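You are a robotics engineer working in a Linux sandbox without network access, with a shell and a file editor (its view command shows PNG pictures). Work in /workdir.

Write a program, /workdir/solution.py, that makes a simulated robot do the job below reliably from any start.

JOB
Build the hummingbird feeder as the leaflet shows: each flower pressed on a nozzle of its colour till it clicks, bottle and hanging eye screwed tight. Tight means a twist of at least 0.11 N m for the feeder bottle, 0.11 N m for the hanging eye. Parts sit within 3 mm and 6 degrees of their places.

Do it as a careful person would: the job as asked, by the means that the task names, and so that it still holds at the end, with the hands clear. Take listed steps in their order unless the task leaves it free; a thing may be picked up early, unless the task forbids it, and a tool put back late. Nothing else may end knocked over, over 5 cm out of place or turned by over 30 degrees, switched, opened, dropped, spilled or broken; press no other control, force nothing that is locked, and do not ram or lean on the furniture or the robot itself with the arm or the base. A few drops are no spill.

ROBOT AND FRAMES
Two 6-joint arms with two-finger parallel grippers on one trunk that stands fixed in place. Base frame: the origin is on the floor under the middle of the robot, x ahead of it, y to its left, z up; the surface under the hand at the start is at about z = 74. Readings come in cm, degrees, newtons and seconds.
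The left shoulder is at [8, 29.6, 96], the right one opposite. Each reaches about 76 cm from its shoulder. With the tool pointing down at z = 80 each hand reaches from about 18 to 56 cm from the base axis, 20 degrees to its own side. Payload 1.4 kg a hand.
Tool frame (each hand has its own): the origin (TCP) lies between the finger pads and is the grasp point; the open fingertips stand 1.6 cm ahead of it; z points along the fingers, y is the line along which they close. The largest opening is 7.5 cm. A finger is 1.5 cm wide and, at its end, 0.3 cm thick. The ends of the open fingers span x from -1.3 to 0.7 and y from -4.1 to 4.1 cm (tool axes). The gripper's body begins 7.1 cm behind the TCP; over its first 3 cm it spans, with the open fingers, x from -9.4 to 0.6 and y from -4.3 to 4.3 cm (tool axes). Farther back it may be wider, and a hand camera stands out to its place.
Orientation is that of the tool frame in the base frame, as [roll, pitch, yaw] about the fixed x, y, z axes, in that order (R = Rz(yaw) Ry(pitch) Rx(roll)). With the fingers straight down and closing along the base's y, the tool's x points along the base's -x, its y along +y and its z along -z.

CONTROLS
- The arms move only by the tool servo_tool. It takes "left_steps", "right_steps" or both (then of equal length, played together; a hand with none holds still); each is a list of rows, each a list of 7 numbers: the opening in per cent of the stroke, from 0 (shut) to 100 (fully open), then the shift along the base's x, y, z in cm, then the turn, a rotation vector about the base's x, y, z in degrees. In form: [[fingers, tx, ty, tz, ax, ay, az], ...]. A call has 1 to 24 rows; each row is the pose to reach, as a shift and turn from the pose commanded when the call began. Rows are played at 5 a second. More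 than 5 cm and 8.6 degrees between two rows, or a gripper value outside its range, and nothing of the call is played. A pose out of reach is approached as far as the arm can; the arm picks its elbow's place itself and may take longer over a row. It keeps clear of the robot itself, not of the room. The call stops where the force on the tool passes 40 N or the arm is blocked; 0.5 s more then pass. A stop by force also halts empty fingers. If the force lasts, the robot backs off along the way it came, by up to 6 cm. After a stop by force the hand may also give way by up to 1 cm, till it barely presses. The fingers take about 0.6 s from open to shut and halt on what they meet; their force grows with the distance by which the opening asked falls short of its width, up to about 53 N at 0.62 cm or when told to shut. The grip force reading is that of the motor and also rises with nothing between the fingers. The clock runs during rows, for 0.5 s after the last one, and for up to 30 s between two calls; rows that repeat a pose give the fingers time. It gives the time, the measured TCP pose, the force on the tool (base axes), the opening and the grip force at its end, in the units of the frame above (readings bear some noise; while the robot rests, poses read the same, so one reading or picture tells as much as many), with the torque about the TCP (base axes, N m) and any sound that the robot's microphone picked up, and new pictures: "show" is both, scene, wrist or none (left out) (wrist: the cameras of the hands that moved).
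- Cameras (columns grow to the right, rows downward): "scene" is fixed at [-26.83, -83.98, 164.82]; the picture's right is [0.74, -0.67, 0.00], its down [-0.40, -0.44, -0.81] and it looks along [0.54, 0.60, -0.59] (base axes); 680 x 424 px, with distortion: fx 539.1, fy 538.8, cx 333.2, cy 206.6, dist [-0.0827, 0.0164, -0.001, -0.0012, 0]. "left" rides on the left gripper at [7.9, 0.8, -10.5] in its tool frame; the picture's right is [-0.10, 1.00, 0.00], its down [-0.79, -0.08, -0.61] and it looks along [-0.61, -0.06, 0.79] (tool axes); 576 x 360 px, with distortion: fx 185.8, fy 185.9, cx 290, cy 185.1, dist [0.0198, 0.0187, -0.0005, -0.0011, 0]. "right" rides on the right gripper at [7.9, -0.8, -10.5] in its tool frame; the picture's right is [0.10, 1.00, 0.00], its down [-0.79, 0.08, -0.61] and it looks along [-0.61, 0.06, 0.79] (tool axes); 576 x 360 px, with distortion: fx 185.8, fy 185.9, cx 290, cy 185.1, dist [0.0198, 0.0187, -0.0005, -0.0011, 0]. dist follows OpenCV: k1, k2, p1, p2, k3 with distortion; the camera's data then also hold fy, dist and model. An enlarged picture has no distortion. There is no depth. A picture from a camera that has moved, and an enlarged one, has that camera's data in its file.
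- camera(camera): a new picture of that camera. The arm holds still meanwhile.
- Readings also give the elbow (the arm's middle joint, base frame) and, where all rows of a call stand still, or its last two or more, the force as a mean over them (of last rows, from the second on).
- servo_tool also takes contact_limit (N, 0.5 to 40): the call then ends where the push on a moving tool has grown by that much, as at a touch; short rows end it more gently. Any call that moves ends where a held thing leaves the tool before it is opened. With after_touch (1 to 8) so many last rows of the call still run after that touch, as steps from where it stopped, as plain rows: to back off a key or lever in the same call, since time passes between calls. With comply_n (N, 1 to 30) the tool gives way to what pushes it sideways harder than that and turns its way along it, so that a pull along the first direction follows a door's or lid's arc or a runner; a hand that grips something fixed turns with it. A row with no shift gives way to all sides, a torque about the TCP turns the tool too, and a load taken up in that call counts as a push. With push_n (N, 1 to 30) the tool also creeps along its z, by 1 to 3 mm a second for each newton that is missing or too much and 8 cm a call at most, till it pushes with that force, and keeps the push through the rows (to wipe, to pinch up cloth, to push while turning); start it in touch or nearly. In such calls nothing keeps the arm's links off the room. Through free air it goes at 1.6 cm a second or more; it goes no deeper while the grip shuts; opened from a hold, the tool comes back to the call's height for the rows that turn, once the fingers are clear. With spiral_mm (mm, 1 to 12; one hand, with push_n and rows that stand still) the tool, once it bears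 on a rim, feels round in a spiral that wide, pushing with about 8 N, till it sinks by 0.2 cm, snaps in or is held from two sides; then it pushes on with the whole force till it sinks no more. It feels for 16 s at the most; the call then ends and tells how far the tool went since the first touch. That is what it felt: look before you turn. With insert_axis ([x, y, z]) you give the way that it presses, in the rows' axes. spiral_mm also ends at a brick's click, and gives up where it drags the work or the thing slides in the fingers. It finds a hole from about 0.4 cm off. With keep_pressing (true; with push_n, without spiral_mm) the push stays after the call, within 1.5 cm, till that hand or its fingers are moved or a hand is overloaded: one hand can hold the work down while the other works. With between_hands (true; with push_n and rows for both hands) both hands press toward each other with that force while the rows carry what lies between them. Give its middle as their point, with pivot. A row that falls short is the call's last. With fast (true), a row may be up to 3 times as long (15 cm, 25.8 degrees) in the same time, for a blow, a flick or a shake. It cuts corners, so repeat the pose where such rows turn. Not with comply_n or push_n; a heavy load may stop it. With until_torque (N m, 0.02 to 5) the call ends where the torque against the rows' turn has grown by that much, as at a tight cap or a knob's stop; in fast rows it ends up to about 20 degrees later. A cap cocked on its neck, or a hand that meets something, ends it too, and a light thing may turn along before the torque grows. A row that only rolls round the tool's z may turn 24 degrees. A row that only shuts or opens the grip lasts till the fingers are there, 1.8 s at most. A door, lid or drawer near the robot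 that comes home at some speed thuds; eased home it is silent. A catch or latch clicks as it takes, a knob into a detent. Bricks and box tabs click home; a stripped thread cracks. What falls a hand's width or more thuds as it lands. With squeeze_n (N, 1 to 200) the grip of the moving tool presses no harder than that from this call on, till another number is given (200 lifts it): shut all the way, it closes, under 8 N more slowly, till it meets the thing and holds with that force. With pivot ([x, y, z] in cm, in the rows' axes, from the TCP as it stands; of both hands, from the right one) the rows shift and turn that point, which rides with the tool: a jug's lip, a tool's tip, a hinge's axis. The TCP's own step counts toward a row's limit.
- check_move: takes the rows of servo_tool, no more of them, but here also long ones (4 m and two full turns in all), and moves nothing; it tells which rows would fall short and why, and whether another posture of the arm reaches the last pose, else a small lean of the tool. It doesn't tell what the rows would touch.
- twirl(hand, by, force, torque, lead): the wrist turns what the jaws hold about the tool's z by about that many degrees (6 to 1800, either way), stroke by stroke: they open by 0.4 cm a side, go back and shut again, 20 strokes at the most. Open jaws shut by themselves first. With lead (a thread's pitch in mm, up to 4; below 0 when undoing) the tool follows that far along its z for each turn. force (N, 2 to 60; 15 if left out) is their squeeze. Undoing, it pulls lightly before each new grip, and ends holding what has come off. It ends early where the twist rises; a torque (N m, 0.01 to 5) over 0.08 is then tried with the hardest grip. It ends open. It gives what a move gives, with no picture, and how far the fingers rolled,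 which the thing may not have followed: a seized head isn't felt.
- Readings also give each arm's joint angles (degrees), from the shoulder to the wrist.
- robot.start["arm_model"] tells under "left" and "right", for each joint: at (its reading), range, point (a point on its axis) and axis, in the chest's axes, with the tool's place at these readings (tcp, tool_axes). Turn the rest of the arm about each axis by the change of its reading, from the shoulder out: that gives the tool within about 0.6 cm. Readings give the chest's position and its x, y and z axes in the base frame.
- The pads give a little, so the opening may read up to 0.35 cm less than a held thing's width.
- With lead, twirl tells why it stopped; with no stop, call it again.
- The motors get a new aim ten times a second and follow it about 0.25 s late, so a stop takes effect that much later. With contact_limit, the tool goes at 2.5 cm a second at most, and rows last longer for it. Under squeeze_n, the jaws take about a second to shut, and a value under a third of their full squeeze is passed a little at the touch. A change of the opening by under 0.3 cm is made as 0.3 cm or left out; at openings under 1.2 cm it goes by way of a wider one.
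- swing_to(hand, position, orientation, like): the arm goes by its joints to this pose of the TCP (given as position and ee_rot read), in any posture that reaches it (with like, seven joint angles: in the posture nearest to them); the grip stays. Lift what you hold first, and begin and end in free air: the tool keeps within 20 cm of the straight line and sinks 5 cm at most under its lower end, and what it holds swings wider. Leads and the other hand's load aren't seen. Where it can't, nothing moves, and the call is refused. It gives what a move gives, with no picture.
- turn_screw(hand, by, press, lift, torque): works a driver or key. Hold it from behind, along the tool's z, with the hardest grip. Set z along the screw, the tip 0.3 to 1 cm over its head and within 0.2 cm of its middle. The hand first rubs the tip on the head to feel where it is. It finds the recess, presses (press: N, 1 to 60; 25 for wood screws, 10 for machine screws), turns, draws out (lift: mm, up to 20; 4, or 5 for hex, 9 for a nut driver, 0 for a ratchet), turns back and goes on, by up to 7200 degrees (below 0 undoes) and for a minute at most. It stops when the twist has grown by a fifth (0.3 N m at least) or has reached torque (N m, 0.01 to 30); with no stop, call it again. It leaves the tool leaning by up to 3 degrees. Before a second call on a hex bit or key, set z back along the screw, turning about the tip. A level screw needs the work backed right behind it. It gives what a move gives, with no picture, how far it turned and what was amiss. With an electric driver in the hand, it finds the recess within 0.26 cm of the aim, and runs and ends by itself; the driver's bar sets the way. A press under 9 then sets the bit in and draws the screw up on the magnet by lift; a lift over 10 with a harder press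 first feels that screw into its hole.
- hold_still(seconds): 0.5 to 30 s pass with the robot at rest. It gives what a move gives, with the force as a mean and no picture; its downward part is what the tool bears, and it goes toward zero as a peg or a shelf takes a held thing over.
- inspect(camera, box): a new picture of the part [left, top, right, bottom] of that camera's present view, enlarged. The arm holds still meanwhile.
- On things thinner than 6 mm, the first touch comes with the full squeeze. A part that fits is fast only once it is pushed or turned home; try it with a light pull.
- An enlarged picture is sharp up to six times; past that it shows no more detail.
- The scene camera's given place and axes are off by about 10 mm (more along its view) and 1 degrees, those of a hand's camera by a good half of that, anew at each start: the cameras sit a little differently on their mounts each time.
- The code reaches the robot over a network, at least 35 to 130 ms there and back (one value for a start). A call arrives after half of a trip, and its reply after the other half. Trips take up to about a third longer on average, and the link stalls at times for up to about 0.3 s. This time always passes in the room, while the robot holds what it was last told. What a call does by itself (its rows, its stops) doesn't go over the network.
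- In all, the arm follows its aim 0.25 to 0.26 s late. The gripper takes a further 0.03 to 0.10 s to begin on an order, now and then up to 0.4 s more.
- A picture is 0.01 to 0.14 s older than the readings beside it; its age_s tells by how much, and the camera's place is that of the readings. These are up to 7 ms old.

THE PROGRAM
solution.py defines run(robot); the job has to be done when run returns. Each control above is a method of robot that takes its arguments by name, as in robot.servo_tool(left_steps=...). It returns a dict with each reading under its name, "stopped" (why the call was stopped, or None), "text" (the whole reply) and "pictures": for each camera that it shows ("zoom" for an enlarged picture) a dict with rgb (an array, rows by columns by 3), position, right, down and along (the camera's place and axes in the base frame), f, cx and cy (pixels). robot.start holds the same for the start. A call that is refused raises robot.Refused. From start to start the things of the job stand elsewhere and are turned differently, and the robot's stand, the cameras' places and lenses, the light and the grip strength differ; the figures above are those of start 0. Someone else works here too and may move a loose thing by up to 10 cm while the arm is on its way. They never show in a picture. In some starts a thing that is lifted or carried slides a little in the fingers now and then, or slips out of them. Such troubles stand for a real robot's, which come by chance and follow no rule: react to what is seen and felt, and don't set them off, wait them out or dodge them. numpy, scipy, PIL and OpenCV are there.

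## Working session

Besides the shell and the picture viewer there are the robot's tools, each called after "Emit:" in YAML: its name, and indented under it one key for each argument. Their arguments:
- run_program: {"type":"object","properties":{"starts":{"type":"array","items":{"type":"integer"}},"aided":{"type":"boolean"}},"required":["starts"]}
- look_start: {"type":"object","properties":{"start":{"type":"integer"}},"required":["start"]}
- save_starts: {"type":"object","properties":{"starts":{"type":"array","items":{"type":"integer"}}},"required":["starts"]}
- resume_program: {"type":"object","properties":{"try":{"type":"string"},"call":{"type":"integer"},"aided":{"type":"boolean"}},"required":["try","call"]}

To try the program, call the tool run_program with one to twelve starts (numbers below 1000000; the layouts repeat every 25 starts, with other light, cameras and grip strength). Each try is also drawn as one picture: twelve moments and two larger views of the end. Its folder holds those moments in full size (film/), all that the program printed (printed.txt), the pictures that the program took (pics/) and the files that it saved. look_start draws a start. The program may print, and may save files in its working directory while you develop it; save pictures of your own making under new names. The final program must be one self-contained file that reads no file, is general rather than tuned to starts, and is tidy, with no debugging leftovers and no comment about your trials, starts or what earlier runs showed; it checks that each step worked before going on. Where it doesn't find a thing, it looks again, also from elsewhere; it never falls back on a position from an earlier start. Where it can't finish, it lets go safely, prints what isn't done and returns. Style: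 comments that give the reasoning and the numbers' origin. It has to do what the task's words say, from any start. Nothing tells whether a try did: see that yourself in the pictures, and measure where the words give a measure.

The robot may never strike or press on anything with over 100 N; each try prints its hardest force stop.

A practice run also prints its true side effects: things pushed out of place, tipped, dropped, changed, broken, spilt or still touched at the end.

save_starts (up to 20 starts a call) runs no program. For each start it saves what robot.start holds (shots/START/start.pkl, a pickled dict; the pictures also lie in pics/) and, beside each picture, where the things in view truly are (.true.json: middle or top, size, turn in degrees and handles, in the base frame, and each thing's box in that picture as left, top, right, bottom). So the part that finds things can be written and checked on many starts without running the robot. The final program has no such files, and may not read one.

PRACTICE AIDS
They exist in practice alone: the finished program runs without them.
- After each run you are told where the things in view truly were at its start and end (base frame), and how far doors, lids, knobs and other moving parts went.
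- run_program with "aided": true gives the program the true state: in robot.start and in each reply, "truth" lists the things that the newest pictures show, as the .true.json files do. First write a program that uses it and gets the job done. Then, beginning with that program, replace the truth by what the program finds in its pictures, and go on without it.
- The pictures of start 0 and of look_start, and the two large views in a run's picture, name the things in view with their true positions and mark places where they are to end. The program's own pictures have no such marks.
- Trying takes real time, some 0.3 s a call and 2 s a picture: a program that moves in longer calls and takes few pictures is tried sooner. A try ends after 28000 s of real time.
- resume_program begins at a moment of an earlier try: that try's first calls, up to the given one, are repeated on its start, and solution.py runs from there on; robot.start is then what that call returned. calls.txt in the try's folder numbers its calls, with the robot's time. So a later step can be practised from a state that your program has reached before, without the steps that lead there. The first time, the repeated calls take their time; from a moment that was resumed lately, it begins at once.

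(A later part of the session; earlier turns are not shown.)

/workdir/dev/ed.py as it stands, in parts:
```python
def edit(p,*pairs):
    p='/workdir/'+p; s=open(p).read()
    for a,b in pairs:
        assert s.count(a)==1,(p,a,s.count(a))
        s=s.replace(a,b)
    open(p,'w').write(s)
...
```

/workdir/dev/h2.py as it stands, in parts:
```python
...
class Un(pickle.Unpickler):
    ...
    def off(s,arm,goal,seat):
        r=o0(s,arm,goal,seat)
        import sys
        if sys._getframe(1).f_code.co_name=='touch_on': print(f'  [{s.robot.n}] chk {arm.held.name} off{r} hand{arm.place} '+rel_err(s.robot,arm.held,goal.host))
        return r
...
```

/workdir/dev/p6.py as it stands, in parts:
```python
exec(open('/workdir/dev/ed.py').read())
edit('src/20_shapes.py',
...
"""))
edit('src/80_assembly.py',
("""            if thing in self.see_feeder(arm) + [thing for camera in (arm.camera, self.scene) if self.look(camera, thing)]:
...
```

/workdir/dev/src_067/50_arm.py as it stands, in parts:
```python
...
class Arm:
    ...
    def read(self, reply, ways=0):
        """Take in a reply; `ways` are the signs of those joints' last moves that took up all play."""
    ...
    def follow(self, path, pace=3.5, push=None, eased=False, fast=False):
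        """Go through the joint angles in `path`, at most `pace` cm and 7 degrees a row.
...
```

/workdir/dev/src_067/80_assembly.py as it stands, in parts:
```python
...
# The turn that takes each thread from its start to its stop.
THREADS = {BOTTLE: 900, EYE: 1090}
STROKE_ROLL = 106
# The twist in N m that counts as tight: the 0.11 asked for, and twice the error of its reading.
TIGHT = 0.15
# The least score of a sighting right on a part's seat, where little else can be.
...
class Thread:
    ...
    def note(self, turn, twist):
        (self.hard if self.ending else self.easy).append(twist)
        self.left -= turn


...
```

```bash
cd /workdir; cat > solution.py <<'EOF'
import numpy as np, time
def say(r,h,label=''):
    t=[t for t in r.get('truth') or [] if 'white' in t['name'] and abs(t['centre'][0]-29.5)<2 and abs(t['centre'][1]+1.6)<2.5]
    b=[t for t in r.get('truth') or [] if 'basin' in t['name']]
    print(label,'t',r.get('clock'),r.get(h+'_position'),'F',r.get(h+'_force'),'gap',r.get(h+'_finger_gap'),r.get('heard') or '',r.get('stopped') or '',[(k['centre'],k['yaw'],k['tilt']) for k in t+b])
def run(robot):
    h='left'; rng=np.random.default_rng(1); time.sleep(2.0); at=np.zeros(2)
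    for k in range(14):
        d=np.array([-.09,.2]) if k==0 else rng.normal(size=2)*.15
        r=robot.servo_tool(left_steps=[[0,*((d-at)*z/-1.25),z,0,0,0] for z in (-.28,-.56,-.84,-1.06,-1.17,-1.22,-1.25,-1.25)],show='wrist'); say(r,h,f'down {d.round(2)}')
        at=d
        if r['stopped']: return
        r=robot.servo_tool(left_steps=[[0,0,0,z,0,0,0] for z in (.8,1.6,2.4,2.4,1.8,1.4,1.25,1.25)])
        if r['stopped']: return say(r,h,'up')
EOF
```

```text
(no output)
```

Emit:
resume_program:
  try: "068_start716"
  call: 276
  aided: true

```text
start 716: the program ran to its end; ended at 523 s after 28 calls; force stops 0; side effects: feeder flower is still touched; picture: runs/071_start716/film.png
truly, at the start (base frame, cm): feeder basin middle [50.5, -11.0, 76.7], turned -90.0 degrees; feeder cover middle [53.1, 9.4, 74.9], turned 5.0 degrees; rain hood middle [63.1, -37.2, 75.7], turned 92.0 degrees; ant cup middle [29.8, -18.7, 75.0], turned -81.0 degrees; yellow feeder flower middle [67.5, 7.4, 75.0], turned -166.0 degrees; white feeder flower middle [64.1, -7.8, 75.0], turned 123.0 degrees; yellow feeder flower middle [41.9, 6.5, 75.0], turned -75.0 degrees; white feeder flower middle [55.3, 33.2, 75.0], turned 92.0 degrees; yellow feeder flower middle [70.5, 15.4, 75.0], turned -106.0 degrees; white feeder flower middle [44.6, 21.0, 75.0], turned 84.0 degrees; feeder bottle middle [51.3, -26.2, 76.8], turned -38.0 degrees; hanging eye middle [39.2, -26.3, 74.9], turned -104.0 degrees
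truly, at the end (base frame, cm): feeder basin middle [30.4, -5.8, 76.7], turned -150.0 degrees; feeder cover middle [30.4, -5.7, 77.5], turned -75.0 degrees; rain hood middle [63.1, -37.2, 75.7], turned 92.0 degrees; ant cup middle [29.8, -18.7, 75.0], turned -81.0 degrees; yellow feeder flower middle [33.8, -2.2, 78.0], turned -134.0 degrees; white feeder flower middle [64.1, -7.8, 75.0], turned 123.0 degrees; yellow feeder flower middle [25.6, -4.4, 78.0], turned -90.0 degrees; white feeder flower middle [29.2, -1.4, 79.1], turned 51.0 degrees; yellow feeder flower middle [31.6, -10.4, 78.0], turned -161.0 degrees; white feeder flower middle [26.9, -9.1, 78.0], turned 12.0 degrees; feeder bottle middle [51.3, -26.2, 76.8], turned -38.0 degrees; hanging eye middle [39.2, -26.3, 74.9], turned -104.0 degrees
down [-0.09  0.2 ] t 463.5 [28.88, -1.74, 80.37] F [0.7, 0.7, 0.7] gap 2.96   [([29.5, -1.5, 78.3], 51.0, 0), ([30.6, -6.3, 76.7], -151.0, 0)]
down [0.05 0.12] t 467.9 [28.85, -1.63, 81.02] F [-1.0, 1.9, 6.5] gap 2.96   [([29.4, -1.4, 78.9], 51.0, 0), ([30.4, -5.8, 76.7], -150.0, 0)]
down [ 0.05 -0.2 ] t 472.3 [28.93, -1.86, 81.02] F [-0.6, 2.6, 4.5] gap 2.96   [([29.6, -1.6, 78.9], 51.0, 0), ([30.4, -5.8, 76.7], -150.0, 0)]
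down [0.14 0.07] t 476.7 [29.05, -1.84, 81.04] F [0.8, -2.0, 6.0] gap 2.96   [([29.6, -1.6, 78.9], 51.0, 0), ([30.4, -5.8, 76.7], -150.0, 0)]
down [-0.08  0.09] t 481.1 [28.88, -1.81, 81.03] F [2.3, -2.2, 7.2] gap 2.96   [([29.5, -1.5, 78.9], 51.0, 1), ([30.4, -5.8, 76.7], -150.0, 0)]
down [0.05 0.04] t 485.5 [28.87, -1.8, 81.02] F [-0.5, 1.4, 5.3] gap 2.96   [([29.5, -1.5, 78.9], 51.0, 0), ([30.4, -5.8, 76.7], -150.0, 0)]
down [0.   0.08] t 489.9 [29.0, -1.91, 81.05] F [1.7, -1.5, 5.3] gap 2.96   [([29.6, -1.7, 78.9], 51.0, 0), ([30.4, -5.8, 76.7], -150.0, 0)]
down [-0.11 -0.02] t 494.4 [28.87, -1.88, 81.03] F [1.1, 0.3, 5.5] gap 2.96   [([29.5, -1.6, 78.9], 51.0, 1), ([30.4, -5.8, 76.7], -150.0, 0)]
down [-0.07  0.09] t 498.8 [28.88, -1.81, 81.02] F [0.6, -0.5, 6.9] gap 2.96   [([29.5, -1.6, 78.9], 51.0, 1), ([30.4, -5.8, 76.7], -150.0, 0)]
down [ 0.01 -0.04] t 503.2 [28.84, -1.74, 81.01] F [-0.8, 0.8, 5.7] gap 2.96   [([29.4, -1.5, 78.9], 51.0, 1), ([30.4, -5.8, 76.7], -150.0, 0)]
down [-0.12 -0.04] t 507.6 [28.93, -1.97, 81.04] F [1.0, -0.9, 5.3] gap 2.96   [([29.6, -1.7, 78.9], 51.0, 1), ([30.4, -5.8, 76.7], -150.0, 0)]
down [ 0.   -0.04] t 512.0 [28.91, -1.87, 81.01] F [-0.3, 0.1, 5.6] gap 2.96   [([29.5, -1.6, 78.9], 51.0, 1), ([30.4, -5.8, 76.7], -150.0, 0)]
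down [0.19 0.15] t 516.4 [28.93, -1.69, 80.99] F [0.3, -1.4, 6.3] gap 2.96   [([29.4, -1.5, 78.9], 51.0, 1), ([30.4, -5.8, 76.7], -150.0, 0)]
down [-0.41 -0.28] t 520.8 [28.84, -1.97, 81.03] F [1.6, 1.1, 5.3] gap 2.96   [([29.5, -1.6, 78.9], 51.0, 1), ([30.4, -5.8, 76.7], -150.0, 0)]
```

```bash
cd /workdir; cat > solution.py <<'EOF'
import numpy as np, time
from scipy.spatial.transform import Rotation
def say(r,h,label=''):
    b=[t for t in r.get('truth') or [] if any(n in t['name'] for n in('basin','cover','bottle'))]
    print(label,'t',r.get('clock'),r.get(h+'_position'),r.get(h+'_ee_rot'),'q6',r[h+'_joint angles'][-1],'F',r.get(h+'_force'),'T',r.get(h+'_torque'),'gap',r.get(h+'_finger_gap'),r.get('heard') or '',r.get('stopped') or '',[(k['centre'],k['yaw'],k['tilt']) for k in b])
def run(robot):
    h='right'; s=robot.start; say(s,h,'start')
    z=Rotation.from_euler('xyz',s['right_ee_rot'],degrees=True).as_matrix()[:,2]
    n=min(42,108+s['right_joint angles'][-1]) if s['right_joint angles'][-1]<0 else min(42,108-s['right_joint angles'][-1])
    r=robot.servo_tool(right_steps=[[0,0,0,0,*(z*a)] for a in [*np.arange(3.5,max(n,4)+.1,3.5)]],show='scene'); say(r,h,f'roll {n}')
EOF
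```

```text
(no output)
```

Emit:
resume_program:
  try: "068_start719"
  call: 482
  aided: true

```text
start 719: the program ran to its end; ended at 836 s after 1 calls; force stops 0; side effects: feeder bottle is still touched; picture: runs/072_start719/film.png
truly, at the start (base frame, cm): feeder basin middle [49.6, -15.1, 76.7], turned -92.0 degrees; feeder cover middle [34.0, 3.6, 74.9], turned -15.0 degrees; rain hood middle [59.3, -43.6, 75.7], turned 167.0 degrees; ant cup middle [37.6, -42.0, 75.0], turned -153.0 degrees; yellow feeder flower middle [59.5, 19.5, 75.0], turned 15.0 degrees; white feeder flower middle [64.7, -4.0, 75.0], turned -13.0 degrees; yellow feeder flower middle [53.6, 26.2, 75.0], turned -38.0 degrees; white feeder flower middle [44.7, 22.5, 75.0], turned -64.0 degrees; yellow feeder flower middle [33.7, 20.4, 75.0], turned -93.0 degrees; white feeder flower middle [70.8, -6.1, 75.0], turned 131.0 degrees; feeder bottle middle [67.4, -23.7, 76.8], turned -132.0 degrees; hanging eye middle [37.1, -21.2, 74.9], turned -169.0 degrees; table football ball middle [47.5, -57.9, 76.3], turned 75.0 degrees; small wooden dish middle [47.7, -58.3, 75.4], turned -94.0 degrees
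truly, at the end (base frame, cm): feeder basin middle [31.4, -7.4, 76.7], turned 167.0 degrees; feeder cover middle [31.4, -7.4, 77.5], turned -45.0 degrees; rain hood middle [59.3, -43.6, 75.7], turned 167.0 degrees; ant cup middle [37.6, -42.0, 75.0], turned -153.0 degrees; yellow feeder flower middle [26.7, -8.7, 78.1], turned 144.0 degrees; white feeder flower middle [36.2, -6.1, 78.1], turned 11.0 degrees; yellow feeder flower middle [34.9, -10.8, 78.0], turned -109.0 degrees; white feeder flower middle [28.0, -3.9, 78.1], turned -111.0 degrees; yellow feeder flower middle [32.7, -2.7, 78.1], turned -151.0 degrees; white feeder flower middle [30.2, -12.1, 78.1], turned 116.0 degrees; feeder bottle middle [31.4, -7.4, 87.4], turned 114.0 degrees; hanging eye middle [37.1, -21.2, 74.9], turned -169.0 degrees
start t 833.3 [31.4, -6.81, 89.52] [179.8, 1.2, -108.2] q6 -26.5 F [-3.3, -2.9, 7.1] T [0.18, 0.19, 0.13] gap 5.49   [([31.4, -7.5, 76.7], 168.0, 0), ([31.4, -7.5, 77.5], -44.0, 0), ([31.3, -7.5, 87.4], 156.0, 0)]
roll 42 t 836.4 [31.41, -6.94, 89.48] [178.6, 0.8, -150.4] q6 10.6 F [3.0, 4.4, 11.3] T [-0.41, -0.31, 0.08] gap 5.49   [([31.4, -7.4, 76.7], 167.0, 0), ([31.4, -7.4, 77.5], -45.0, 0), ([31.4, -7.4, 87.4], 114.0, 0)]
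```

```bash
cd /workdir; cat > solution.py <<'EOF'
def say(r,h,label=''):
    b=[t for t in r.get('truth') or [] if any(n in t['name'] for n in('basin','cover','bottle'))]
    print(label,'t',r.get('clock'),r.get(h+'_position'),r.get(h+'_ee_rot'),'q',r[h+'_joint angles'],'F',r.get(h+'_force'),'T',r.get(h+'_torque'),'gap',r.get(h+'_finger_gap'),r.get('heard') or '',r.get('stopped') or '',[(k['centre'],k['yaw'],k['tilt']) for k in b])
def run(robot):
    h='right'; s=robot.start; say(s,h,'start')
    r=robot.camera(camera='right'); robot.inspect(camera='scene',box=[230,130,430,290])
EOF
```

```text
(no output)
```

Emit:
resume_program:
  try: "068_start719"
  call: 483
  aided: true

```text
start 719: the program ran to its end; ended at 836 s after 2 calls; force stops 1, the hardest at 202 N; side effects: feeder bottle is still touched; picture: runs/073_start719/film.png
truly, at the start (base frame, cm): feeder basin middle [49.6, -15.1, 76.7], turned -92.0 degrees; feeder cover middle [34.0, 3.6, 74.9], turned -15.0 degrees; rain hood middle [59.3, -43.6, 75.7], turned 167.0 degrees; ant cup middle [37.6, -42.0, 75.0], turned -153.0 degrees; yellow feeder flower middle [59.5, 19.5, 75.0], turned 15.0 degrees; white feeder flower middle [64.7, -4.0, 75.0], turned -13.0 degrees; yellow feeder flower middle [53.6, 26.2, 75.0], turned -38.0 degrees; white feeder flower middle [44.7, 22.5, 75.0], turned -64.0 degrees; yellow feeder flower middle [33.7, 20.4, 75.0], turned -93.0 degrees; white feeder flower middle [70.8, -6.1, 75.0], turned 131.0 degrees; feeder bottle middle [67.4, -23.7, 76.8], turned -132.0 degrees; hanging eye middle [37.1, -21.2, 74.9], turned -169.0 degrees; table football ball middle [47.5, -57.9, 76.3], turned 75.0 degrees; small wooden dish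 middle [47.7, -58.3, 75.4], turned -94.0 degrees
truly, at the end (base frame, cm): feeder basin middle [33.5, -5.6, 76.7], turned 170.0 degrees; feeder cover middle [33.5, -5.6, 77.5], turned -96.0 degrees; rain hood middle [59.3, -43.6, 75.7], turned 167.0 degrees; ant cup middle [37.6, -42.0, 75.0], turned -153.0 degrees; yellow feeder flower middle [29.5, -2.7, 78.1], turned 93.0 degrees; white feeder flower middle [37.4, -8.5, 78.1], turned -41.0 degrees; yellow feeder flower middle [33.0, -10.5, 78.1], turned -160.0 degrees; white feeder flower middle [34.0, -0.8, 78.1], turned -163.0 degrees; yellow feeder flower middle [37.9, -3.6, 78.1], turned 158.0 degrees; white feeder flower middle [29.0, -7.6, 78.1], turned 65.0 degrees; feeder bottle middle [33.5, -5.6, 87.3], turned 110.0 degrees; hanging eye middle [37.1, -21.2, 74.9], turned -169.0 degrees
start t 835.7 [31.08, -6.7, 90.11] [178.5, 1.0, -145.6] q [41.3, 25.8, 0.0, 90.7, 62.3, 88.7, 6.9] F [1.5, 5.6, 2.4] T [-0.02, 0.03, 0.04] gap 4.98  stopped in row 10 (right hand): the force on the tool passed its limit at 202 N (the readings are from after the stop); the commanded pose is now the measured one [([33.4, -5.5, 76.7], 169.0, 0), ([33.4, -5.5, 77.5], -96.0, 0), ([33.4, -5.5, 87.3], 110.0, 0)]
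```

Emit:
resume_program:
  try: "068_start719"
  call: 484
  aided: true

```text
start 719: the program ran to its end; ended at 837 s after 2 calls; force stops 1, the hardest at 202 N; side effects: feeder bottle is still touched; picture: runs/074_start719/film.png
truly, at the start (base frame, cm): feeder basin middle [49.6, -15.1, 76.7], turned -92.0 degrees; feeder cover middle [34.0, 3.6, 74.9], turned -15.0 degrees; rain hood middle [59.3, -43.6, 75.7], turned 167.0 degrees; ant cup middle [37.6, -42.0, 75.0], turned -153.0 degrees; yellow feeder flower middle [59.5, 19.5, 75.0], turned 15.0 degrees; white feeder flower middle [64.7, -4.0, 75.0], turned -13.0 degrees; yellow feeder flower middle [53.6, 26.2, 75.0], turned -38.0 degrees; white feeder flower middle [44.7, 22.5, 75.0], turned -64.0 degrees; yellow feeder flower middle [33.7, 20.4, 75.0], turned -93.0 degrees; white feeder flower middle [70.8, -6.1, 75.0], turned 131.0 degrees; feeder bottle middle [67.4, -23.7, 76.8], turned -132.0 degrees; hanging eye middle [37.1, -21.2, 74.9], turned -169.0 degrees; table football ball middle [47.5, -57.9, 76.3], turned 75.0 degrees; small wooden dish middle [47.7, -58.3, 75.4], turned -94.0 degrees
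truly, at the end (base frame, cm): feeder basin middle [33.5, -5.6, 76.7], turned 170.0 degrees; feeder cover middle [33.5, -5.6, 77.5], turned -96.0 degrees; rain hood middle [59.3, -43.6, 75.7], turned 167.0 degrees; ant cup middle [37.6, -42.0, 75.0], turned -153.0 degrees; yellow feeder flower middle [29.5, -2.7, 78.1], turned 93.0 degrees; white feeder flower middle [37.4, -8.5, 78.1], turned -41.0 degrees; yellow feeder flower middle [33.0, -10.5, 78.1], turned -160.0 degrees; white feeder flower middle [34.0, -0.8, 78.1], turned -163.0 degrees; yellow feeder flower middle [37.9, -3.6, 78.1], turned 158.0 degrees; white feeder flower middle [29.0, -7.6, 78.1], turned 65.0 degrees; feeder bottle middle [33.5, -5.6, 87.3], turned 110.0 degrees; hanging eye middle [37.1, -21.2, 74.9], turned -169.0 degrees
start t 836.6 [31.1, -6.74, 90.08] [178.5, 1.0, -145.7] q [41.2, 25.8, 0.0, 90.8, 62.2, 88.6, 6.9] F [-0.3, 2.0, 4.1] T [-0.08, -0.07, -0.01] gap 4.59   [([33.5, -5.6, 76.7], 170.0, 0), ([33.5, -5.6, 77.5], -96.0, 0), ([33.5, -5.6, 87.3], 110.0, 0)]
```

```bash
cd /workdir; diff dev/src_064/80_assembly.py dev/src_067/80_assembly.py | head -150; for s in 067_start709 068_start720; do cat runs/$s/printed.txt | cut -c1-120; done
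```

```text
22a23,52
> class Thread:
>     """How far a screwed part is turned, the twists read on the way, and how hard to bear down on it.
> 
>     The feeder is held by its friction on the table alone, so it turns along once the thread is
>     tight, at a twist that grows with the push: about 0.01 N m for each N. Nothing can strip, but
>     a feeder that is ground round under load may jerk. So the end comes in short steps, and the
>     turning ends as soon as two of three readings show the twist.
>     """
> 
>     def __init__(self, part):
>         self.left, self.easy, self.hard = THREADS[part], [], []
> 
>     @property
>     def ending(self):
>         return self.left < 60
> 
>     @property
>     def push(self):
>         return np.clip(13 + len(self.hard), 22, 30) if self.ending else 10
> 
>     @property
>     def twist(self):
>         # What the joints' own friction adds to the reading is known from the easy turns.
>         return np.median(self.hard[-3:]) - np.median(self.easy) if len(self.hard) > 2 else 0.0
> 
>     def note(self, turn, twist):
>         (self.hard if self.ending else self.easy).append(twist)
>         self.left -= turn
> 
> 
27,28c57
<         self.turned = {BOTTLE: 0, EYE: 0}
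<         self.running = {BOTTLE: [], EYE: []}
---
>         self.threads = {part: Thread(part) for part in THREADS}
267,275c296,304
<     def wind(self, arm, thing, push):
<         """Turn the held part clockwise as far as the wrist goes; returns the twists read."""
<         path, twists = self.arc(arm, apply(thing.pose(), GRIPS[thing.part][0][0] * UP), -STROKE_ROLL, -7), []
<         arm.follow(path[:1], 1, push)
<         for first in range(1, len(path), 6):
<             arm.follow(path[first:first + 6], 3, push)
<             twists.append(arm.twist)
<         self.turned[thing.part] += 7 * (len(path) - 1)
<         return twists
---
>     def wind(self, arm, thing, thread):
>         """Turn the held part clockwise, until it is tight or the wrist is at its end."""
>         first, *path = self.arc(arm, apply(thing.pose(), GRIPS[thing.part][0][0] * UP), -STROKE_ROLL, -7)
>         arm.follow([first], 1, thread.push)
>         while path and thread.twist < TIGHT:
>             count = 2 if thread.left < 85 else 6
>             steps, path = path[:count], path[count:]
>             arm.follow(steps, 1.5, thread.push)
>             thread.note(7 * len(steps), arm.twist)
277,278c306,307
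<     def stroke(self, arm, thing, host, push):
<         """Grip a part anew, wind it on and let go of it on its thread, whatever happens; returns the twists read."""
---
>     def stroke(self, arm, thing, host, thread):
>         """Grip a part anew, wind it on and let go of it on its thread, whatever happens."""
283c312
<                     return self.wind(arm, thing, push)
---
>                     return self.wind(arm, thing, thread)
286c315
<                 z += catch * max(0, 1 - self.turned[thing.part] / THREADS[thing.part])
---
>                 z += catch * max(0, thread.left / THREADS[thing.part])
323,336c352,357
<         """Turn a part stroke by stroke; returns the twist that it took in the last one.
< 
<         The feeder is held by its friction on the table alone, so it turns along once the thread is
<         tight, at a twist that grows with the push: about 0.01 N m for each N. Nothing can strip.
<         """
<         part, twist = thing.part, 0.0
<         while self.turned[part] < THREADS[part] - 60:
<             early = self.turned[part] < THREADS[part] - 400
<             self.running[part] += self.stroke(arm, thing, host, 10) * early
<         for push in (20, 24, 27, 30):
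<             if twist < TIGHT:
<                 # What the joints' own friction adds to the reading is known from the easy turns.
<                 twist = np.median(self.stroke(arm, thing, host, push)) - np.median(self.running[part])
<         return twist
---
>         """Turn a part stroke by stroke, at most a turn and a half beyond its thread; returns the twist that it took."""
>         thread = self.threads[thing.part]
>         thread.hard.clear()
>         while thread.twist < TIGHT and len(thread.hard) < 43:
>             self.stroke(arm, thing, host, thread)
>         return thread.twist
344c365
<             self.turned[part], self.running[part] = 0, []
---
>             self.threads[part] = Thread(part)
bottle: the bottle is not where it was
bottle: the right hand was stopped: stopped in row 1 (right hand): the force on the tool passed its limit at 40 N (the r
The bottle is tight, at 0.16 N m.
The hanging eye is tight, at 0.18 N m.
The feeder is built.
bottle: the right hand was stopped: stopped in row 1 (right hand): the force on the tool passed its limit at 40 N (the r
The bottle is tight, at 0.18 N m.
hanging eye: the hanging eye cannot be brought to its place as it is held
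hanging eye: the hanging eye did not stay where it was set down
The hanging eye is tight, at 0.17 N m.
The feeder is built.
```

```bash
cd /workdir; python3 - <<'EOF'
import glob
for d in ('067_start709','068_start720'):
    L=[l.split() for l in open(f'runs/{d}/calls.txt')]
    L=[(int(l[0]),float(l[1]),l[3]) for l in L if len(l)>3 and l[0].isdigit()]
    for a,b in zip(L,L[1:]):
        if b[2]=='servo_tool' and b[1]-a[1]<0.95:
            print(d,b[0],round(b[1]-a[1],1),[ (round(y[1]-x[1],1),y[2][0]) for x,y in zip(L[b[0]-11:b[0]+3],L[b[0]-10:b[0]+4])])
EOF
```

```text
067_start709 47 0.9 [(1.8, 's'), (1.7, 's'), (0.1, 'i'), (4.1, 's'), (0.1, 'i'), (0.3, 'c'), (2.2, 's'), (2.0, 's'), (1.6, 's'), (0.9, 's'), (1.4, 's'), (1.5, 's'), (0.1, 'i'), (4.7, 's')]
067_start709 68 0.9 [(2.3, 's'), (1.6, 's'), (2.4, 's'), (0.0, 'i'), (4.2, 's'), (0.0, 'i'), (0.3, 'c'), (2.4, 's'), (2.0, 's'), (0.9, 's'), (1.4, 's'), (1.6, 's'), (0.0, 'i'), (5.7, 's')]
067_start709 73 0.7 [(0.0, 'i'), (0.3, 'c'), (2.4, 's'), (2.0, 's'), (0.9, 's'), (1.4, 's'), (1.6, 's'), (0.0, 'i'), (5.7, 's'), (0.7, 's'), (4.3, 's'), (0.0, 'c'), (1.7, 's'), (0.0, 'i')]
067_start709 103 0.9 [(2.5, 's'), (2.4, 's'), (2.5, 's'), (2.6, 's'), (0.1, 'i'), (0.2, 'c'), (0.1, 'i'), (2.8, 's'), (2.6, 's'), (0.9, 's'), (1.4, 's'), (1.6, 's'), (0.0, 'c'), (0.1, 'i')]
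067_start709 350 0.8 [(0.1, 'c'), (3.0, 's'), (0.1, 'i'), (2.2, 's'), (2.5, 's'), (2.2, 's'), (2.2, 's'), (0.0, 'i'), (5.7, 's'), (0.8, 's'), (0.0, 'i'), (0.3, 'c'), (2.1, 's'), (2.0, 's')]
067_start709 389 0.9 [(0.1, 'i'), (0.1, 'c'), (0.1, 'i'), (3.0, 's'), (2.4, 's'), (3.1, 's'), (0.0, 'c'), (0.1, 'i'), (3.5, 's'), (0.9, 's'), (2.2, 's'), (1.6, 's'), (0.0, 'c'), (0.1, 'i')]
067_start709 410 0.7 [(2.0, 's'), (2.2, 's'), (2.1, 's'), (2.2, 's'), (1.9, 's'), (1.4, 's'), (3.2, 's'), (3.2, 's'), (3.1, 's'), (0.7, 's'), (1.0, 's'), (1.3, 's'), (1.0, 's'), (1.4, 's')]
067_start709 435 0.9 [(2.2, 's'), (2.2, 's'), (1.2, 's'), (3.2, 's'), (2.9, 's'), (3.0, 's'), (3.2, 's'), (1.9, 's'), (1.0, 's'), (0.9, 's'), (1.2, 's'), (1.4, 's'), (3.1, 's'), (0.1, 'c')]
067_start709 450 0.9 [(2.2, 's'), (1.5, 's'), (1.8, 's'), (1.4, 's'), (3.1, 's'), (3.2, 's'), (3.1, 's'), (3.0, 's'), (2.2, 's'), (0.9, 's'), (1.4, 's'), (1.4, 's'), (3.1, 's'), (0.1, 'c')]
067_start709 465 0.9 [(2.2, 's'), (1.5, 's'), (1.8, 's'), (1.2, 's'), (3.1, 's'), (3.0, 's'), (3.1, 's'), (3.0, 's'), (2.0, 's'), (0.9, 's'), (1.4, 's'), (1.4, 's'), (3.1, 's'), (0.0, 'c')]
067_start709 550 0.9 [(0.1, 'i'), (2.3, 's'), (2.2, 's'), (2.1, 's'), (0.1, 'i'), (0.2, 'c'), (0.0, 'i'), (3.0, 's'), (2.6, 's'), (0.9, 's'), (1.4, 's'), (1.5, 's'), (0.1, 'c'), (0.0, 'i')]
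067_start709 604 0.8 [(3.0, 's'), (1.0, 's'), (1.3, 's'), (1.6, 's'), (0.0, 'c'), (0.1, 'i'), (0.5, 'i'), (0.1, 'i'), (6.1, 's'), (0.8, 's'), (0.1, 'i'), (2.2, 's'), (2.1, 's'), (2.2, 's')]
067_start709 630 0.9 [(2.5, 's'), (1.5, 's'), (2.4, 's'), (1.4, 's'), (3.1, 's'), (3.2, 's'), (3.1, 's'), (2.0, 's'), (1.2, 's'), (0.9, 's'), (1.4, 's'), (1.4, 's'), (2.9, 's'), (0.1, 'c')]
067_start709 644 0.9 [(2.1, 's'), (1.5, 's'), (2.4, 's'), (1.4, 's'), (3.1, 's'), (3.2, 's'), (3.2, 's'), (2.1, 's'), (1.2, 's'), (0.9, 's'), (1.4, 's'), (1.3, 's'), (2.8, 's'), (0.0, 'c')]
067_start709 659 0.9 [(1.9, 's'), (1.5, 's'), (2.4, 's'), (1.4, 's'), (3.1, 's'), (3.2, 's'), (3.2, 's'), (1.9, 's'), (1.0, 's'), (0.9, 's'), (1.2, 's'), (1.3, 's'), (2.8, 's'), (0.0, 'c')]
067_start709 675 0.9 [(1.8, 's'), (1.5, 's'), (2.4, 's'), (1.4, 's'), (3.1, 's'), (3.2, 's'), (3.1, 's'), (2.0, 's'), (1.2, 's'), (0.9, 's'), (1.4, 's'), (1.5, 's'), (2.8, 's'), (0.0, 'c')]
068_start720 85 0.8 [(1.6, 's'), (1.0, 's'), (1.3, 's'), (1.6, 's'), (0.1, 'c'), (0.0, 'i'), (0.4, 'i'), (0.2, 'i'), (5.6, 's'), (0.8, 's'), (0.0, 'c'), (1.6, 's'), (0.0, 'i'), (2.3, 's')]
068_start720 200 0.9 [(0.3, 'c'), (0.1, 'i'), (3.2, 's'), (0.1, 'i'), (0.3, 'c'), (0.0, 'i'), (3.3, 's'), (2.0, 's'), (1.4, 's'), (0.9, 's'), (1.4, 's'), (1.6, 's'), (0.0, 'c'), (0.1, 'i')]
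068_start720 235 0.8 [(1.3, 's'), (0.1, 'i'), (2.3, 's'), (2.2, 's'), (2.2, 's'), (1.7, 's'), (1.6, 's'), (0.1, 'i'), (5.8, 's'), (0.8, 's'), (0.0, 'i'), (0.5, 'c'), (0.0, 'i'), (3.4, 's')]
068_start720 277 0.9 [(2.1, 's'), (1.8, 's'), (1.6, 's'), (0.1, 'i'), (4.9, 's'), (0.1, 'i'), (0.2, 'c'), (1.9, 's'), (2.0, 's'), (0.9, 's'), (1.2, 's'), (1.6, 's'), (0.0, 'i'), (4.3, 's')]
068_start720 325 0.9 [(2.6, 's'), (1.7, 's'), (2.2, 's'), (0.1, 'i'), (5.4, 's'), (0.1, 'i'), (0.2, 'c'), (2.2, 's'), (2.0, 's'), (0.9, 's'), (1.4, 's'), (1.8, 's'), (0.0, 'i'), (5.8, 's')]
068_start720 359 0.9 [(0.1, 'i'), (0.2, 'c'), (0.1, 'i'), (3.0, 's'), (2.2, 's'), (2.8, 's'), (0.0, 'c'), (0.1, 'i'), (3.8, 's'), (0.9, 's'), (1.4, 's'), (1.4, 's'), (0.0, 'c'), (0.1, 'i')]
068_start720 380 0.9 [(2.3, 's'), (2.2, 's'), (1.9, 's'), (1.2, 's'), (2.4, 's'), (3.0, 's'), (3.1, 's'), (3.2, 's'), (3.0, 's'), (0.9, 's'), (1.4, 's'), (1.2, 's'), (3.2, 's'), (0.0, 'c')]
068_start720 433 0.9 [(1.6, 's'), (1.9, 's'), (1.4, 's'), (2.2, 's'), (3.0, 's'), (3.1, 's'), (3.2, 's'), (3.0, 's'), (1.2, 's'), (0.9, 's'), (1.2, 's'), (1.4, 's'), (3.4, 's'), (0.0, 'c')]
068_start720 537 0.9 [(1.7, 's'), (0.1, 'i'), (1.4, 's'), (0.1, 'c'), (5.3, 's'), (0.1, 'i'), (0.2, 'c'), (1.8, 's'), (2.0, 's'), (0.9, 's'), (1.2, 's'), (1.6, 's'), (0.0, 'i'), (0.2, 'i')]
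068_start720 607 0.9 [(1.8, 's'), (1.5, 's'), (2.4, 's'), (1.4, 's'), (2.8, 's'), (3.1, 's'), (3.2, 's'), (3.2, 's'), (1.0, 's'), (0.9, 's'), (1.4, 's'), (1.4, 's'), (2.9, 's'), (0.1, 'c')]
068_start720 622 0.9 [(1.8, 's'), (1.5, 's'), (2.6, 's'), (1.2, 's'), (2.8, 's'), (3.1, 's'), (3.2, 's'), (3.2, 's'), (1.4, 's'), (0.9, 's'), (1.2, 's'), (1.4, 's'), (3.1, 's'), (0.0, 'c')]
```

```bash
cd /workdir; cat dev/ed.py; python3 - <<'EOF'
exec(open('/workdir/dev/ed.py').read())
edit('src/80_assembly.py',
("""STROKE_ROLL = 106
""","""# How far the wrist rolls to either side in a stroke, and in one step: a fast row, or two ordinary ones.
STROKE_ROLL, WIND_STEP = 106, 13.4
"""),
("""-STROKE_ROLL, -7)
""","""-STROKE_ROLL, -WIND_STEP)
"""),
("""            count = 2 if thread.left < 85 else 6
            steps, path = path[:count], path[count:]
            arm.follow(steps, 1.5, thread.push)
            thread.note(7 * len(steps), arm.twist)
""","""            # The easy turns go briskly, so that the light feeder is under load no longer than need be.
            count = int(np.clip((thread.left - ENDING) / WIND_STEP + 1, 1, 8))
            steps, path = path[:count], path[count:]
            arm.follow(steps, 1.5, thread.push, fast=count > 1)
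            thread.note(WIND_STEP * len(steps), arm.twist)
"""),
("""THREADS = {BOTTLE: 900, EYE: 1090}
""","""THREADS = {BOTTLE: 900, EYE: 1090}
# So many degrees before its stop a thread's end is awaited, as the count of the turns may be off.
ENDING = 60
"""),
("return self.left < 60","return self.left < ENDING"),
("len(thread.hard) < 43:","len(thread.hard) * WIND_STEP < ENDING + 540:"))
EOF
grep -n "thread\|Thread\|wind" dev/h2.py | head; dev/mk f1.py; tail -5 solution.py
```

```text
def edit(p,*pairs):
    p='/workdir/'+p; s=open(p).read()
    for a,b in pairs:
        assert s.count(a)==1,(p,a,s.count(a))
        s=s.replace(a,b)
    open(p,'w').write(s)
def between(p,a,b,new):
    p='/workdir/'+p; s=open(p).read(); assert s.count(a)==1,(p,a,s.count(a)); i=s.index(a); j=s.index(b,i+1) if b else len(s)
    open(p,'w').write(s[:i]+new+s[j:])
67:    if not hasattr(job,'threads'): job.threads={p:Thread(p) for p in THREADS}
    if not steps or name!=stop: job.clear_hands()
    if not steps: print('risen' if job.cover_risen() else 'seated')
    job.picture(job.scene,apply(job.basin.pose(),grid([-9,9],[-9,9],[0,25])))
    print('END left:',[s[0] for s in steps],'calls',tap.n,'clock',tap.clock)
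def experiment(robot): whole(robot)
```

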